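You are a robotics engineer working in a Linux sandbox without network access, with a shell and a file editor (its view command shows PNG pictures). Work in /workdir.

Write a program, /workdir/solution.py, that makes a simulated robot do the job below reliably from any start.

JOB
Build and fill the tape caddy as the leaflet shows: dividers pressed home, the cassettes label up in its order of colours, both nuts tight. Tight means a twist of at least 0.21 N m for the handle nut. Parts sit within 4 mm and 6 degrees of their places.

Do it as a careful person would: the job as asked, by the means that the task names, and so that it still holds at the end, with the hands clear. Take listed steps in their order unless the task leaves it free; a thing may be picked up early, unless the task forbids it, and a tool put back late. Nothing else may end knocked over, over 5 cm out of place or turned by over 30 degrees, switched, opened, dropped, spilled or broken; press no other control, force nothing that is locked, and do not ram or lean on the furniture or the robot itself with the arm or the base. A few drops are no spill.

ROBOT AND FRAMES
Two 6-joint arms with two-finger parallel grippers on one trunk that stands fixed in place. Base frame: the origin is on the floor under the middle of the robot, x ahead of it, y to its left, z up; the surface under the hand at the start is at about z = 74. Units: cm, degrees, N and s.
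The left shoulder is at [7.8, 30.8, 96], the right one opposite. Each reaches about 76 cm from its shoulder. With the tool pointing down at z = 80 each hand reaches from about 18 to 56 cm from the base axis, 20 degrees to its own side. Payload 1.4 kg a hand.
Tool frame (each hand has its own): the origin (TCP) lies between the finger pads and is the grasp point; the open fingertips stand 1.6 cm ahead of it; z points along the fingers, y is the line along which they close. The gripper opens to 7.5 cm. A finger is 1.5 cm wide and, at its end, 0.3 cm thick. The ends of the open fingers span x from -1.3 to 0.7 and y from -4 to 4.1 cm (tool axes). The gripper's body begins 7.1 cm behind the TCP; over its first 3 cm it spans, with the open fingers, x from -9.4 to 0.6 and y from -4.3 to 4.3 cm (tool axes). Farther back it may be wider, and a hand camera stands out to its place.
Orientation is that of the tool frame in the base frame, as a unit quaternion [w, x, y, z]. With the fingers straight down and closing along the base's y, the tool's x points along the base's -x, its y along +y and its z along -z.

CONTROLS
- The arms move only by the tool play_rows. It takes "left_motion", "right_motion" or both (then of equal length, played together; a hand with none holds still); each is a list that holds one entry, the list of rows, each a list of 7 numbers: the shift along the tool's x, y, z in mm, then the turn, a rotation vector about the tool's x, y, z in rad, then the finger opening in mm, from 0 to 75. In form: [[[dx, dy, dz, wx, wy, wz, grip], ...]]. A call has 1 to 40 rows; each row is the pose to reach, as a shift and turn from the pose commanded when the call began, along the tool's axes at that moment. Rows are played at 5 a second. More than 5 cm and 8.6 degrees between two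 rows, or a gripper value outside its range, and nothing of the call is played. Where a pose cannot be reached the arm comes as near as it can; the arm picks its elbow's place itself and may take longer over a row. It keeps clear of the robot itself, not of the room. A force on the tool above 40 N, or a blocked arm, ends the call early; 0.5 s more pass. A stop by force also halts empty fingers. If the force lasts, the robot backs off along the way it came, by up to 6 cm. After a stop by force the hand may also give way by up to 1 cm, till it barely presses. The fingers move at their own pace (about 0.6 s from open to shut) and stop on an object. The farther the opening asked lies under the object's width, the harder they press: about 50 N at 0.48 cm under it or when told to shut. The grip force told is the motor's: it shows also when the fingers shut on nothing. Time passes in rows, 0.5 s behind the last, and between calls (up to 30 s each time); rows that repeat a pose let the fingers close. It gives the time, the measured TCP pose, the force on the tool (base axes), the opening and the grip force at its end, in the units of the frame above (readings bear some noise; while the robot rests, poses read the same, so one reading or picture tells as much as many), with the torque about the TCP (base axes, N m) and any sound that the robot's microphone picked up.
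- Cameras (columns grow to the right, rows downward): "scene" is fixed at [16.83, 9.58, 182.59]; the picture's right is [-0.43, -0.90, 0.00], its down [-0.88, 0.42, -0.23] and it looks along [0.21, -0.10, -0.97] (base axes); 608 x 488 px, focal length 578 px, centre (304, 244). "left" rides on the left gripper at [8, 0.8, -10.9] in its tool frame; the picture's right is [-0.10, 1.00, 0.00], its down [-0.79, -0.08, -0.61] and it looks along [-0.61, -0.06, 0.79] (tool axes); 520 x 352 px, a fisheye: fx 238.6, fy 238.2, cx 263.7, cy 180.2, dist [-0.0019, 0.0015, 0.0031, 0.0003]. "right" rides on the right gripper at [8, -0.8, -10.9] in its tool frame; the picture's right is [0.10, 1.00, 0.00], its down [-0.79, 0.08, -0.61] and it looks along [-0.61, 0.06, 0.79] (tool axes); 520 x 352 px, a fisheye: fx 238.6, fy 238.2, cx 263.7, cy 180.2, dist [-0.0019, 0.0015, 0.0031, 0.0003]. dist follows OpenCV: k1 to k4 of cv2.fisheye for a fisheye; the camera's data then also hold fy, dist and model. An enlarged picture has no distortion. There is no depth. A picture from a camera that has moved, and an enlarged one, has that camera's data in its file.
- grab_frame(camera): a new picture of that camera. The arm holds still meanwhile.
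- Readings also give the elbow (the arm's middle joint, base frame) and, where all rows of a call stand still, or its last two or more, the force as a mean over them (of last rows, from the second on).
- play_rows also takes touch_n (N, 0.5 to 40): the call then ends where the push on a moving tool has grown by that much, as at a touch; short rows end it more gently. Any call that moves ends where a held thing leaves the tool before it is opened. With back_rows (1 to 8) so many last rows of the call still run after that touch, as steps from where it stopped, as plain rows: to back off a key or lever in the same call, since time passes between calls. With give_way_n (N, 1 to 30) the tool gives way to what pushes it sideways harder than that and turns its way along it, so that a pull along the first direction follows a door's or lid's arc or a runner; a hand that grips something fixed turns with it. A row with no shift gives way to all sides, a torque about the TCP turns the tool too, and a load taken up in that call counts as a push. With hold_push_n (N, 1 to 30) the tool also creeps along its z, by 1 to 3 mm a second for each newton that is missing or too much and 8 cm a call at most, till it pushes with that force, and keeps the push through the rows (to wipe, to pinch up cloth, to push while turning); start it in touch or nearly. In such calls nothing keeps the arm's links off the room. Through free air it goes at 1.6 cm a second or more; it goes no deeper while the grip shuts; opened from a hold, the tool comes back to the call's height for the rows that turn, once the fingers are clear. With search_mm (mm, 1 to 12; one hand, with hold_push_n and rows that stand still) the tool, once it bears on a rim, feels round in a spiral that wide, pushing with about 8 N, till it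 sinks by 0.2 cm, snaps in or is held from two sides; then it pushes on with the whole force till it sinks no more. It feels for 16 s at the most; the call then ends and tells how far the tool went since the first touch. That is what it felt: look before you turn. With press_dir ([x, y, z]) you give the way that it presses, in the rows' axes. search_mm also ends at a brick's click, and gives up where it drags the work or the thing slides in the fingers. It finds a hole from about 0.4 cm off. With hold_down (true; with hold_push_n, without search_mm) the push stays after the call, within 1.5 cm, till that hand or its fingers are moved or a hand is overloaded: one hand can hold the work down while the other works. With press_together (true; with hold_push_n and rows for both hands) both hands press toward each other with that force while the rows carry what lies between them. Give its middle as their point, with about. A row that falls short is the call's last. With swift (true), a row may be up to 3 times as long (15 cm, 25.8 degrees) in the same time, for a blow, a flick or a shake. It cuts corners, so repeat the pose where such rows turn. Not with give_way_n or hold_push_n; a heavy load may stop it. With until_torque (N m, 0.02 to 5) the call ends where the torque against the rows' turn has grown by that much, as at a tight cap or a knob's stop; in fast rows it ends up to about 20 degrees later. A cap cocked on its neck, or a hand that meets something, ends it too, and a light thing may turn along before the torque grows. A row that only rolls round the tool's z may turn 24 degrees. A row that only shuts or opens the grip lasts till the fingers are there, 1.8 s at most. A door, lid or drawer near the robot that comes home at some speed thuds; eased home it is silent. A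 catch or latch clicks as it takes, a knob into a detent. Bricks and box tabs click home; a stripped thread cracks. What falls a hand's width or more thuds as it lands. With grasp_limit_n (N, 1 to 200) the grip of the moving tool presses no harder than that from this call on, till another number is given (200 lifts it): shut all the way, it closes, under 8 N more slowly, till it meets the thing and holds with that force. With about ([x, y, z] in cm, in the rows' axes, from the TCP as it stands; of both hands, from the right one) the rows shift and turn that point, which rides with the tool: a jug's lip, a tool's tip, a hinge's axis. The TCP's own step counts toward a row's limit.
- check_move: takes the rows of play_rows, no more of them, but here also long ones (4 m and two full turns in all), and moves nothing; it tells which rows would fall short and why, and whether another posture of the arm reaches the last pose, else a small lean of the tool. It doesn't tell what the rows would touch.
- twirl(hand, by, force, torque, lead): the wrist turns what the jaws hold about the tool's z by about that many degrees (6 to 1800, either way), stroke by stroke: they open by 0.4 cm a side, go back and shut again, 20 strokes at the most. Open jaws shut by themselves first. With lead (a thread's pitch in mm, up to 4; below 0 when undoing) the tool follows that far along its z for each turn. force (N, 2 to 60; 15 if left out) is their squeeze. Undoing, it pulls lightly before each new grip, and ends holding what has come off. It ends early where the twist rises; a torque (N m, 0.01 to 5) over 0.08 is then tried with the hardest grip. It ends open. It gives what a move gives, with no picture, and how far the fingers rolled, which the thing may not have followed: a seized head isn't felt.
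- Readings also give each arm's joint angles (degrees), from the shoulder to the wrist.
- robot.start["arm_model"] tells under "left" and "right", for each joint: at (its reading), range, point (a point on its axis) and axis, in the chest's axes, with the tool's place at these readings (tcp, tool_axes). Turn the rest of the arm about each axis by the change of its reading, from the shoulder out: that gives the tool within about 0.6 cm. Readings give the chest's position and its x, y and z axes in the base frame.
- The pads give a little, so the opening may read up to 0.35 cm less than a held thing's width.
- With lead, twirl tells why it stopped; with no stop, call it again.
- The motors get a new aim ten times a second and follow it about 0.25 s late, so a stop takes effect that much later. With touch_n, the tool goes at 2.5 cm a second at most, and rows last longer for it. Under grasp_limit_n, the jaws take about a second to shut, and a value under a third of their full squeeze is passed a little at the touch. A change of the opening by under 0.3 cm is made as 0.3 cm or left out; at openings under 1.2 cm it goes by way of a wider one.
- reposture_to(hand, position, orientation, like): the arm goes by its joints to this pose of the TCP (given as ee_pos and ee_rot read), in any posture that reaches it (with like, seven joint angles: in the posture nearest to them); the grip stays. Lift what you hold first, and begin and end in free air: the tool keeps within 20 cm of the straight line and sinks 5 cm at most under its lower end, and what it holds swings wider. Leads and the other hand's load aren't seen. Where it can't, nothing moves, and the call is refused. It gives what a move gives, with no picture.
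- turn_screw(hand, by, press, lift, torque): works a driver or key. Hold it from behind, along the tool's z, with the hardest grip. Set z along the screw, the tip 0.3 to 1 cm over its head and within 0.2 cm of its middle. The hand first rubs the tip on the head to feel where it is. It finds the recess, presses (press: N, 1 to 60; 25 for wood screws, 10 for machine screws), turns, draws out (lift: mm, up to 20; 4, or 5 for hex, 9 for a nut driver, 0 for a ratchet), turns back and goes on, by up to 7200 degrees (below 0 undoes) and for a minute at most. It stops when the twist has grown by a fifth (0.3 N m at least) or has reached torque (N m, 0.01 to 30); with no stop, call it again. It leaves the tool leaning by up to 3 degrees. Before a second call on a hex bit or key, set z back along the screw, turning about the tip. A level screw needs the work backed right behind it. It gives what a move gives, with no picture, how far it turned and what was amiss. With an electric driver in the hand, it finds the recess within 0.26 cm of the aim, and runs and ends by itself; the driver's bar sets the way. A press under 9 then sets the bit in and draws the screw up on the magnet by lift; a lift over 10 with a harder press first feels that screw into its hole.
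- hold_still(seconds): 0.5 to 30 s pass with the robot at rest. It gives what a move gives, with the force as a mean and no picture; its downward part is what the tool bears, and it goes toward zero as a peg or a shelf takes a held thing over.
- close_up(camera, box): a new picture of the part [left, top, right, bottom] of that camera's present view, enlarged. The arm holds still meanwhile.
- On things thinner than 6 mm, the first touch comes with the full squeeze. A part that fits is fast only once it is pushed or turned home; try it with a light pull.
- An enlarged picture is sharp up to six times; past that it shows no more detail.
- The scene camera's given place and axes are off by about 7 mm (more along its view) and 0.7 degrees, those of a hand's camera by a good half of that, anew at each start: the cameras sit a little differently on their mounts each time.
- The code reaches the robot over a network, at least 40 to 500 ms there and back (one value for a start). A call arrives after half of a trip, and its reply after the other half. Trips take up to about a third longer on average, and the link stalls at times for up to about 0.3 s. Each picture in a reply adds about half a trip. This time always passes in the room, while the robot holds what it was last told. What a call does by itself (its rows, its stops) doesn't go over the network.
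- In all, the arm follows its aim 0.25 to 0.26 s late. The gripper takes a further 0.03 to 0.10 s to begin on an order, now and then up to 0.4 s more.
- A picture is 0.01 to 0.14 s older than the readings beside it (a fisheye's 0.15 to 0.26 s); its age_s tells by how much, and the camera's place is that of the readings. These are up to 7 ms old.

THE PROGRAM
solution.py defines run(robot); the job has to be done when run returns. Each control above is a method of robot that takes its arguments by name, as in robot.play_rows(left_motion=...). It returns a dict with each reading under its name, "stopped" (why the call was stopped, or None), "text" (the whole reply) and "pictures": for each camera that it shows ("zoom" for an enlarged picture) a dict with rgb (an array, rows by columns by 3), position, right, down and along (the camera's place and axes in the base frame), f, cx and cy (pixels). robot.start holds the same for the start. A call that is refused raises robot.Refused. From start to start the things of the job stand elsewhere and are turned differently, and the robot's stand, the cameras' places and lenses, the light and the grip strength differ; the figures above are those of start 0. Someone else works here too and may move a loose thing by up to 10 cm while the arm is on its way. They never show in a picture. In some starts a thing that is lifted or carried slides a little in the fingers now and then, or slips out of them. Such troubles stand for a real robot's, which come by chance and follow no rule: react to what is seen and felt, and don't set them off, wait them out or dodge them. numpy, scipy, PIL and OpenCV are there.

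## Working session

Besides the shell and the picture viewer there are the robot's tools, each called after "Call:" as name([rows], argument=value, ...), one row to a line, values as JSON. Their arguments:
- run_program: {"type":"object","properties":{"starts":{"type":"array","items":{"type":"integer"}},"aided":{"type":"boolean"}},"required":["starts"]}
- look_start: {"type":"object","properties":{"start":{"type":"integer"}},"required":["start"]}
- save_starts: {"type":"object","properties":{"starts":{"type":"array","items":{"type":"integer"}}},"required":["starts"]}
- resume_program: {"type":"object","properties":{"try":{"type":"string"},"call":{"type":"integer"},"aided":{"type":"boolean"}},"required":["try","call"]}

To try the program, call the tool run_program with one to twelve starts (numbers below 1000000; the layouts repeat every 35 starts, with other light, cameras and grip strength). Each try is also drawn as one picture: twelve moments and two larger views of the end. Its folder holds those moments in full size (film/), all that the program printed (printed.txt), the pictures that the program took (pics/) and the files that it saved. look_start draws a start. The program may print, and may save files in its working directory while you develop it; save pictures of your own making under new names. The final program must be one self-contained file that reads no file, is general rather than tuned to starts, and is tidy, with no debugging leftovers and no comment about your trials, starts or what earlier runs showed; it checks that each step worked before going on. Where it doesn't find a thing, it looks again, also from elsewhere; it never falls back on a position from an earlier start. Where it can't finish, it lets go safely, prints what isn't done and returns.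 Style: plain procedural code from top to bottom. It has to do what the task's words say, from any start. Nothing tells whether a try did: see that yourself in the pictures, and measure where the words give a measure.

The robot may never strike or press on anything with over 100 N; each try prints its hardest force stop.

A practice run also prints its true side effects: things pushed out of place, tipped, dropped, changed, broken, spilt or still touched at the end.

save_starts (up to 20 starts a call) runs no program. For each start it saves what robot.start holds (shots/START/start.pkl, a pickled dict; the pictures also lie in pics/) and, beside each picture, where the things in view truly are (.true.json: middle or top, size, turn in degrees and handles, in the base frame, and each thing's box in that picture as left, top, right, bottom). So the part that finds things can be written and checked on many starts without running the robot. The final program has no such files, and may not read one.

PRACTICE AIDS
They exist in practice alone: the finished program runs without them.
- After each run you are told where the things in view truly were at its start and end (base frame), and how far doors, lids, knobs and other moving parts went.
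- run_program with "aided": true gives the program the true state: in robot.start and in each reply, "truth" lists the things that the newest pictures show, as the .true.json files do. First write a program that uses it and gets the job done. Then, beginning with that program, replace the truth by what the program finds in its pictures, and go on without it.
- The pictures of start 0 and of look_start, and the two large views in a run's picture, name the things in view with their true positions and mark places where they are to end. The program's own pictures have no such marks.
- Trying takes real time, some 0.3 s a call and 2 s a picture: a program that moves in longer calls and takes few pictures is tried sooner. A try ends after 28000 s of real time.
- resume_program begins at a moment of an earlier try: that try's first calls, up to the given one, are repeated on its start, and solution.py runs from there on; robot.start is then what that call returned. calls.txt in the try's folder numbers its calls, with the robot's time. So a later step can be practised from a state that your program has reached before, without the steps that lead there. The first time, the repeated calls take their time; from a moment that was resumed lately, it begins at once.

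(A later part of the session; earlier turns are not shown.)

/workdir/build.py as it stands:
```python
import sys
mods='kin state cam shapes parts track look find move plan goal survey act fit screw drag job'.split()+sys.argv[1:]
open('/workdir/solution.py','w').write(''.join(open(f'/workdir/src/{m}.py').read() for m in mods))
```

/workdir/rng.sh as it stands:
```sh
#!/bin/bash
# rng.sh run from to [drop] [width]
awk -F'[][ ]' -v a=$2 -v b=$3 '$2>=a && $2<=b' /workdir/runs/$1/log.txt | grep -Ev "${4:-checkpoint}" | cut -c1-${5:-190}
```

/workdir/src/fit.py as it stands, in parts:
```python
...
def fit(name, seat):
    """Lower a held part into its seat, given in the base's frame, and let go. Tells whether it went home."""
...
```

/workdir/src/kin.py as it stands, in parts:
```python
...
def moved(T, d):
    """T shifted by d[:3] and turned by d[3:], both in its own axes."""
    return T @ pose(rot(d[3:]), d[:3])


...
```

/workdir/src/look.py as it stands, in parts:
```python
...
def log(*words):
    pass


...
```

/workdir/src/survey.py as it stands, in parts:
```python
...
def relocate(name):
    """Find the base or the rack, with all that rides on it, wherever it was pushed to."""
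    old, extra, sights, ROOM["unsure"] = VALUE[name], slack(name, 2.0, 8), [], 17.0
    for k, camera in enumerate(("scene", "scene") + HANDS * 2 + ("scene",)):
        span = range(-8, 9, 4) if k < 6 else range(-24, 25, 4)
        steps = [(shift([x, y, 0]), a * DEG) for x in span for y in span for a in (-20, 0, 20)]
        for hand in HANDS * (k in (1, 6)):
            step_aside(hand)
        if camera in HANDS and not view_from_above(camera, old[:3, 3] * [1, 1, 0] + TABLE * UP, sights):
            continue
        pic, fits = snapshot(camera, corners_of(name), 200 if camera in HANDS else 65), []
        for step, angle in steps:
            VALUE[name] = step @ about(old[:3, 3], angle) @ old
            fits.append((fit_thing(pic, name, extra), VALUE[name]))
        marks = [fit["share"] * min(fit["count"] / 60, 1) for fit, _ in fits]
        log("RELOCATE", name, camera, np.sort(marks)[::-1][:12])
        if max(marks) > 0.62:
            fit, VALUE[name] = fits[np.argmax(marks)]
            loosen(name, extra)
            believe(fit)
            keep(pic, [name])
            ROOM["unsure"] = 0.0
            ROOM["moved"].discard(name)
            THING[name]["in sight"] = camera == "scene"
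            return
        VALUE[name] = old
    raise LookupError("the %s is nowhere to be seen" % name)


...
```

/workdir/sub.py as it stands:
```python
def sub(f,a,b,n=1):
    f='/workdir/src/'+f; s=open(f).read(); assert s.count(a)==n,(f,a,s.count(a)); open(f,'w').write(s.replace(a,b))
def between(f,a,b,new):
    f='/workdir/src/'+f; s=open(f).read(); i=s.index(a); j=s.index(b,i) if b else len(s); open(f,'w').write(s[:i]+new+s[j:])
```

View /workdir/v/m.png

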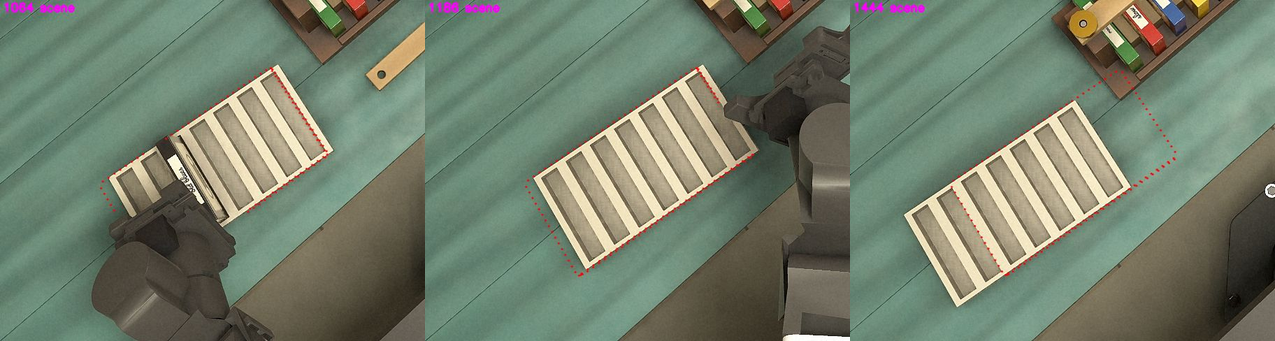

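```bash
cd /workdir && grep -E "track (scene|left) rack|DONE" runs/054_start96/log.txt | awk -F'[][ ]' '$2>640 && $2<1200' | cut -c1-120 | awk 'NR%2==0 || /DONE|WIDE/' | head -50; sed -n 48,52p src/parts.py; grep -n "tray" src/shapes.py src/parts.py src/find.py src/cam.py | head; grep -n "def fit_thing" -A32 src/look.py
```

```text
[660 1089s 86] DONE upright 1
[661 1089s 86] track scene rack share 0.713 251 surprise 1.24 [ 0.01 -0.   -0.06 -0.06 -0.04 -0.01] WIDE
[664 1100s 87] track scene rack share 0.785 219 surprise 2.22 [ 0.01 -0.02 -0.09 -0.06  0.    0.02] WIDE
[665 1100s 88] track left rack share 0.857 49 surprise 3.39 [ 0.1  -0.03 -0.01  0.04  0.    0.24] 
[678 1126s 89] track scene rack share 0.783 332 surprise 18.7 [-0.02  0.01 -0.15 -0.05  0.12 -0.44] WIDE
[717 1180s 92] DONE green
[718 1180s 93] track scene rack share 0.812 117 surprise 6.59 [ 0.06  0.01 -0.05 -0.05  0.05 -0.26] WIDE
[720 1187s 93] track scene rack share 0.708 216 surprise 52.8 [ 0.    0.18 -0.1  -0.03 -0.01  0.73] WIDE
[721 1187s 94] track left rack share 1 23 surprise 0.439 [-0.01  0.03 -0.    0.06  0.01 -0.07] 
[734 1214s 95] track scene rack share 0.744 156 surprise 29.9 [-0.08 -0.09 -0.07  0.    0.11 -0.43] WIDE
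[798 1294s 99] DONE red
[799 1294s 100] track scene rack share 0.741 243 surprise 10.2 [ 0.06 -0.03 -0.16 -0.01  0.15  0.06] WIDE
[801 1299s 101] track scene rack share 0.68 122 surprise 2.31 [-0.02  0.01 -0.05  0.05  0.08  0.08] WIDE
[802 1299s 101] track left rack share 0.902 61 surprise 1.16 [ 0.01  0.   -0.02  0.04 -0.02  0.16] 
[817 1329s 103] track scene rack share 0.728 169 surprise 19.1 [-0.11  0.01 -0.08 -0.    0.12  0.05] WIDE
[855 1376s 105] DONE blue
[856 1376s 106] track scene rack share 0.729 214 surprise 16.1 [-0.09  0.03 -0.11 -0.01  0.12  0.17] WIDE
[858 1383s 106] track scene rack share 0.636 66 surprise 27.4 [ 0.14 -0.02 -0.02 -0.02 -0.06 -0.16] WIDE
[873 1407s 108] track scene rack share 0.682 195 surprise 24.9 [-0.11  0.02 -0.09 -0.02  0.1   0.19] WIDE
[917 1464s 111] DONE yellow
[918 1464s 112] track scene rack share 0.689 190 surprise 2.87 [ 0.01 -0.01 -0.09 -0.02  0.1   0.02] WIDE
[920 1471s 112] track scene rack share 0.642 134 surprise 6.59 [ 0.09 -0.   -0.05 -0.05 -0.03 -0.  ] WIDE
[935 1499s 114] track scene rack share 0.673 159 surprise 9.64 [-0.02 -0.01 -0.08 -0.02  0.03 -0.41] WIDE
[992 1570s 119] DONE purple
[993 1570s 120] track scene rack share 0.693 150 surprise 3.18 [-0.   -0.02 -0.08 -0.05  0.04  0.18] WIDE
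[996 1576s 121] track left rack share 1 25 surprise 4.95 [ 0.04  0.02 -0.03  0.08 -0.05  0.07] 
[1009 1602s 122] track scene rack share 0.635 126 surprise 16.2 [-0.06  0.05 -0.03 -0.03  0.01 -0.35] WIDE
[1054 1664s 127] DONE orange
[1055 1664s 127] track scene rack share 0.651 109 surprise 0.61 [ 0.01  0.01 -0.03 -0.03  0.01 -0.1 ] WIDE
[1058 1671s 128] track scene rack share 0.325 77 surprise 5.17 [ 0.03 -0.05 -0.03  0.01  0.    0.31] 
[1060 1671s 129] track scene rack share 0.481 77 surprise 9.82 [ 0.09 -0.05 -0.04  0.02 -0.    0.38] 
[1064 1681s 134] track scene rack share 0.743 74 surprise 0.27 [ 0.05 -0.   -0.01  0.01  0.01  0.05] 
[1067 1684s 134] track left rack share 0.877 65 surprise 1.96 [ 0.    0.02 -0.01  0.12 -0.09 -0.08] 
[1079 1708s 135] track scene rack share 0.655 110 surprise 0.107 [ 0.   -0.01 -0.01  0.    0.02 -0.03] 
[1123 1767s 138] DONE black
[1124 1767s 138] track scene rack share 0.362 80 surprise 0.458 [-0.01 -0.01  0.    0.    0.    0.01] 
[1130 1788s 139] track scene rack share 0.388 80 surprise 0.419 [-0.01 -0.01  0.    0.    0.   -0.01] 
[1146 1815s 142] track scene rack share 0.35 80 surprise 0.263 [ 0.01 -0.01 -0.01  0.    0.   -0.05] 
[1184 1867s 144] DONE handle
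[1186 1867s 144] track scene rack share 0.531 96 surprise 0.672 [-0.02 -0.    0.01  0.02  0.   -0.08] 
    if kind == "leaflet":
        return [box([0, 0, 0], SIZE[kind], "paper"), box(PANEL, [0.02, 17.2, 6.85], "panel")]
    return [box([0, 0, 0], SIZE[kind], "tray", 0.05)] + [
        dict(s, T=shift(slot) @ s["T"]) for slot in RACK_SLOTS for s in part_shape("cassette", "mixed")]

src/shapes.py:6:             white=(235, 232, 222), hole=(45, 35, 25), tray=(200, 198, 185), cap=(70, 110, 215),
src/parts.py:50:    return [box([0, 0, 0], SIZE[kind], "tray", 0.05)] + [
src/find.py:13:TONE.update(dict.fromkeys(("tray", "sticker", "steel"), ((0.28, 0.0, -0.2), (0.14, 0.14, 1.3))),
src/find.py:19:             leaflet=("white", "white"), rack=(" ".join(COLOURS[:6]), "tray"))
62:def fit_thing(pic, name, extra=None):
63-    """Match a thing in a picture near where the filter expects it, without yet believing the result.
64-    With extra uncertainty, what rides on the thing is matched along with it."""
65-    T0, H, cov = relative(pic["camera"] + " camera", name)
66-    cov, family = cov + picture_noise(name, T0), [] if extra is None else riders(name)
67-    before, others = cov if extra is None else cov + extra, surroundings(pic, [name] + family)
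68-    shape = THING[name]["shape"] + [dict(s, T=T) for n in family for T, s in spread_out(THING[n]["shape"], VALUE[n])]
69-    T, after, share, count = match(pic, T0, before, lambda T, step: edge_samples(pic, T, shape, others, step))
70-    change = offset(T0, T)
71-    return dict(H=H, before=before, after=after, change=change, share=share, count=count, extra=extra,
72-                surprise=change @ np.linalg.solve(cov, change))
73-
74-
75-def believe(fit):
76-    update_filter(fit["H"], fit["before"], fit["change"], fit["after"])
77-
78-
79-def corners_of(name):
80-    thing = THING[name]
81-    signs = np.array(np.meshgrid([-1, 1], [-1, 1], [-1, 1])).reshape(3, -1).T
82-    return apply(where(name), np.vstack([apply(T, signs * half) for T, half in thing["blocks"]]))
83-
84-
85-def snapshot(camera, points=None, border=8):
86-    """A new picture: the camera's whole view, or an enlarged one of the part that holds the points."""
87-    robot = LINK["robot"]
88-    if points is not None:
89-        lens = ARM[camera]["lens"] if camera in HANDS else ROOM["lens"]
90-        h, w = lens["rgb"].shape[:2]
91-        P = apply(inv(where(camera + " camera")), points)
92-        uv = project(lens, P[P[:, 2] > 1])
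93-        if len(uv):
94-            low, high = np.clip(uv.min(0) - border, 0, [w, h]), np.clip(uv.max(0) + border, 0, [w, h])
```

```bash
cd /workdir && export OMP_NUM_THREADS=1 OPENBLAS_NUM_THREADS=1 && cat > e.py <<'E'
from sub import *
sub('survey.py','''        marks = [fit["share"] * min(fit["count"] / 60, 1) for fit, _ in fits]
        log("RELOCATE", name, camera, np.sort(marks)[::-1][:12])
        if max(marks) > 0.62:
''','''        marks = np.array([fit["share"] * min(fit["count"] / 60, 1) for fit, _ in fits])
        places = np.array([moved(T, fit["change"])[:3, 3] for fit, T in fits])
        rival = marks[np.linalg.norm(places - places[marks.argmax()], axis=1) > 0.8].max(initial=0)
        log("RELOCATE", name, camera, k, marks.max(), rival, places[marks.argmax()] - old[:3, 3])
        if marks.max() > max(0.62 if k < 6 or name == "base" else 0.45, (rival + 0.08) * (k in (0, 2))):
''')
sub('survey.py','''    """Find the base or the rack, with all that rides on it, wherever it was pushed to."""''','''    """Find the base or the rack, with all that rides on it, wherever it was pushed to. A first view that fits
    another place nearly as well doesn't count."""''')
E
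python e.py; ./rng.sh 054_start63 50 100 "checkpoint|settled|track (scene|right|left) (base|rack|handle|nut|upright|bottle|divider [2-6]|green|red|blue|yellow|purple|orange|black)" 170 | head -50; ./rng.sh 054_start59 53 59 "checkpoint|settled|track" 170;  ./rng.sh 054_start68 63 67 "checkpoint|settled|track" 170
```

```text
[54 100s 19] track right divider 1 share 0.991 112 surprise 1.1 [-0.04  0.01  0.03 -0.02 -0.1   0.  ] 
[58 108s 19] LOST divider 1
[61 111s 21] guesses divider [(23.8, 0.96, [41.8, -38.5, 74.7], 0.03), (23.8, 0.96, [41.9, -38.5, 74.7], 0.03), (23.8, 0.96, [41.9, -38.5, 74.7], 0.03), (21.6, 0.94, [41.
[61 111s 21] guesses divider [(23.8, 0.96, [41.8, -38.5, 74.7], 0.03), (23.8, 0.96, [41.8, -38.5, 74.7], 0.03), (23.8, 0.96, [41.8, -38.5, 74.7], 0.03), (13.5, 0.82, [42.
[62 111s 22] guesses divider [(24.4, 0.99, [41.8, -38.5, 74.7], 0.03), (23.2, 0.99, [42.1, -38.0, 76.2], 6.0), (23.1, 0.98, [42.1, -38.0, 76.3], 6.0), (23.1, 0.98, [42.1,
[62 111s 22] marks divider 1 [0.97 0.54 0.39 0.85 0.83]
[65 122s 23] track right divider 1 share 0.972 72 surprise 1.27 [ 0.   -0.1  -0.09  0.04 -0.05  0.02] 
[65 122s 23] confirm divider 1 True
[65 122s 23] SHUT IN divider 1
[65 122s 25] HOOK divider 1 [-0.78  1.95  0.  ] ('right', [[-0.15, 0.97, 0.19, 43.39], [0.99, 0.15, 0.02, -42.35], [-0.01, 0.19, -0.98, 76.17]])
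[68 130s 26] track right divider 1 share 1 13 surprise 0.39 [-0.01 -0.04 -0.04  0.06 -0.06 -0.04] 
[68 130s 26] holes upright 1 1 0.79 [1.04 1.03] False True 1.4
[70 134s 26] track right divider 1 share 1 74 surprise 0.409 [ 0.01 -0.03 -0.01  0.05  0.01 -0.14] 
[74 138s 26] track right divider 1 share 1 109 surprise 1.16 [-0.01  0.02  0.04 -0.07 -0.03 -0.09] 
[77 146s 27] LOST divider 1
[80 149s 28] guesses divider [(24.0, 0.98, [41.3, -36.9, 74.7], 0.03), (24.0, 0.98, [41.4, -36.9, 74.7], 0.03), (24.0, 0.98, [41.3, -36.9, 74.7], 0.03), (23.0, 0.97, [41.
[80 149s 29] guesses divider [(24.0, 0.98, [41.3, -36.9, 74.7], 0.03), (24.0, 0.98, [41.3, -36.9, 74.7], 0.03), (24.0, 0.98, [41.3, -36.9, 74.7], 0.03), (24.0, 0.98, [41.
[81 149s 29] guesses divider [(24.5, 1.0, [41.6, -36.4, 76.7], 6.0), (24.3, 1.0, [41.6, -36.5, 76.6], 6.0), (24.2, 0.99, [41.2, -36.9, 74.7], 0.03), (24.1, 1.0, [41.5, -3
[81 149s 30] marks divider 1 [0.73 0.71 0.93 0.77 0.79]
[83 156s 30] track right divider 1 share 1 36 surprise 0.38 [-0.   -0.05 -0.05  0.   -0.05 -0.07] 
[83 156s 30] holes divider 1 -1 0.544 [] False False None
[83 156s 30] confirm divider 1 True
[83 156s 30] SHUT IN divider 1
[86 163s 32] track right divider 1 share 1 31 surprise 3.72 [-0.06  0.26 -0.05 -0.1  -0.05  0.41] 
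[87 163s 32] track right divider 1 share 0.98 101 surprise 4.57 [ 0.03 -0.    0.01 -0.06  0.02 -0.01] 
[87 163s 32] holes divider 1 -1 0.696 [0.54] True False None
[87 163s 32] COST inf
[87 163s 32] PLAN divider 1 0 []
[87 163s 32] FAILED divider 1
[87 163s 32] LOST divider 1
[90 167s 34] guesses divider [(18.9, 0.8, [41.6, -36.8, 74.7], 0.03), (18.9, 0.8, [41.6, -36.8, 74.7], 0.03), (18.9, 0.79, [41.6, -36.8, 74.7], 0.03), (16.9, 0.78, [41.1,
[90 167s 35] guesses divider [(18.9, 0.8, [41.6, -36.8, 74.7], 0.03), (18.9, 0.8, [41.6, -36.8, 74.7], 0.03), (18.9, 0.8, [41.6, -36.8, 74.7], 0.03), (15.6, 0.63, [40.7, 
[91 167s 35] guesses divider [(21.2, 0.89, [41.5, -36.7, 74.7], 0.03), (19.7, 0.86, [41.0, -37.3, 75.5], 6.0), (19.6, 0.84, [40.9, -37.3, 75.5], 6.0), (19.5, 0.87, [41.2,
[91 167s 36] marks divider 1 [0.96 0.89 0.87 0.85 0.28]
[91 167s 36] holes divider 1 1 0.542 [0.67] True False None
[91 167s 36] FLIP divider 1
[93 176s 36] track right divider 1 share 1 59 surprise 0.735 [ 0.02 -0.06  0.09  0.11 -0.08 -0.11] 
[93 176s 36] confirm divider 1 True
[95 179s 36] track right divider 1 share 0.973 37 surprise 0.539 [ 0.   -0.04 -0.02 -0.   -0.05 -0.06] 
[95 179s 36] holes divider 5 1 0.705 [1.02] False True None
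[95 179s 38] COST 4.28
[95 179s 38] PLAN divider 5 0 [('right', 6.0, [34.5, -48.0, 75.9]), ('right', 1.4, [49.7, -0.1, 77.9])]
[97 185s 38] track scene divider 1 share 0.933 15 surprise 0.0416 [-0.01 -0.01 -0.01  0.   -0.01 -0.  ] 
[98 185s 39] track right divider 1 share 1 36 surprise 3.21 [-0.   -0.05  0.03 -0.19 -0.01 -0.07] 
[98 185s 39] holes divider 5 1 0.745 [1.03 0.99] False True 0.705
[100 191s 39] holes divider 5 1 0.925 [1.04 0.98] False True 1.4
[100 191s 39] holes divider 4 -1 0.666 [0.55 0.61] True False None
[55 107s 23] holes divider 6 -1 0.834 [0.51] True False 1.4
[55 107s 23] SETBACK pick
[56 107s 27] COST 8.09
[56 107s 27] PLAN divider 6 0 [('right', 6.0, [55.5, -48.0, 74.7]), ('right', 3.8, [43.5, -24.0, 77.0]), ('right', 1.4, [44.6, 9.7, 77.9])]
[58 107s 28] SETBACK pick
[59 107s 32] COST 8.29
[59 107s 32] PLAN divider 6 0 [('right', 6.0, [30.0, -19.5, 74.7]), ('right', 6.0, [44.6, 9.6, 77.9])]
[64 103s 22] holes divider 2 -1 0.829 [1.   0.99] False True None
[64 103s 22] FLIP divider 2
[65 108s 23] NO ROUTE left
[65 108s 23] NO ROUTE left
[66 108s 23] holes divider 2 1 0.843 [0.99 0.98] False True 1.4
[66 108s 25] COST 0.753
[66 108s 25] ASIDE PLAN divider 2 [('left', 6.0, [34.5, -13.5, 74.7])]
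```

```bash
cd /workdir && export OMP_NUM_THREADS=1 OPENBLAS_NUM_THREADS=1 && python final.py v/final.py && python lint.py v/final.py; wc v/final.py; awk 'length>120' v/final.py | wc -l; cat final.py
```

```text
unused globals: []
long lines [] lines 3090
  3090  20294 149488 v/final.py
0
"""Build the tidy program: all modules, without the development hooks."""
import ast,sys
mods='kin state cam shapes parts track look find move plan goal survey act fit screw drag job'.split()
src=''.join(open(f'/workdir/src/{m}.py').read() for m in mods)
HOOKS=('log','keep','dump','checkpoint'); lines=src.split('\n'); gone=set()
for n in ast.walk(ast.parse(src)):
    if isinstance(n,ast.FunctionDef) and n.name in HOOKS: gone|=set(range(n.lineno-1,n.end_lineno+2))
    if isinstance(n,ast.Expr) and isinstance(n.value,ast.Call) and getattr(n.value.func,'id','') in HOOKS: gone|=set(range(n.lineno-1,n.end_lineno))
src='\n'.join(l for i,l in enumerate(lines) if i not in gone)
for f in ast.walk(ast.parse(src)):
    if isinstance(f,ast.FunctionDef):
        st={n.id for n in ast.walk(f) if isinstance(n,ast.Name) and isinstance(n.ctx,ast.Store)}|{a.arg for a in f.args.args}
        ld={n.id for n in ast.walk(f) if isinstance(n,ast.Name) and isinstance(n.ctx,ast.Load)}
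        if st-ld-{'_'}: print('unused in',f.name,st-ld-{'_'})
open(sys.argv[1] if len(sys.argv)>1 else '/workdir/solution.py','w').write(src)
```

```bash
cd /workdir && export OMP_NUM_THREADS=1 OPENBLAS_NUM_THREADS=1 && python build.py devrun devjob && wc solution.py && mkdir -p old/src_ctx19 && cp src/*.py old/src_ctx19/ && df -h /workdir | tail -1
```

```text
  3235  20922 156951 solution.py
/dev/vda        252G   11G   71G  14% /
```

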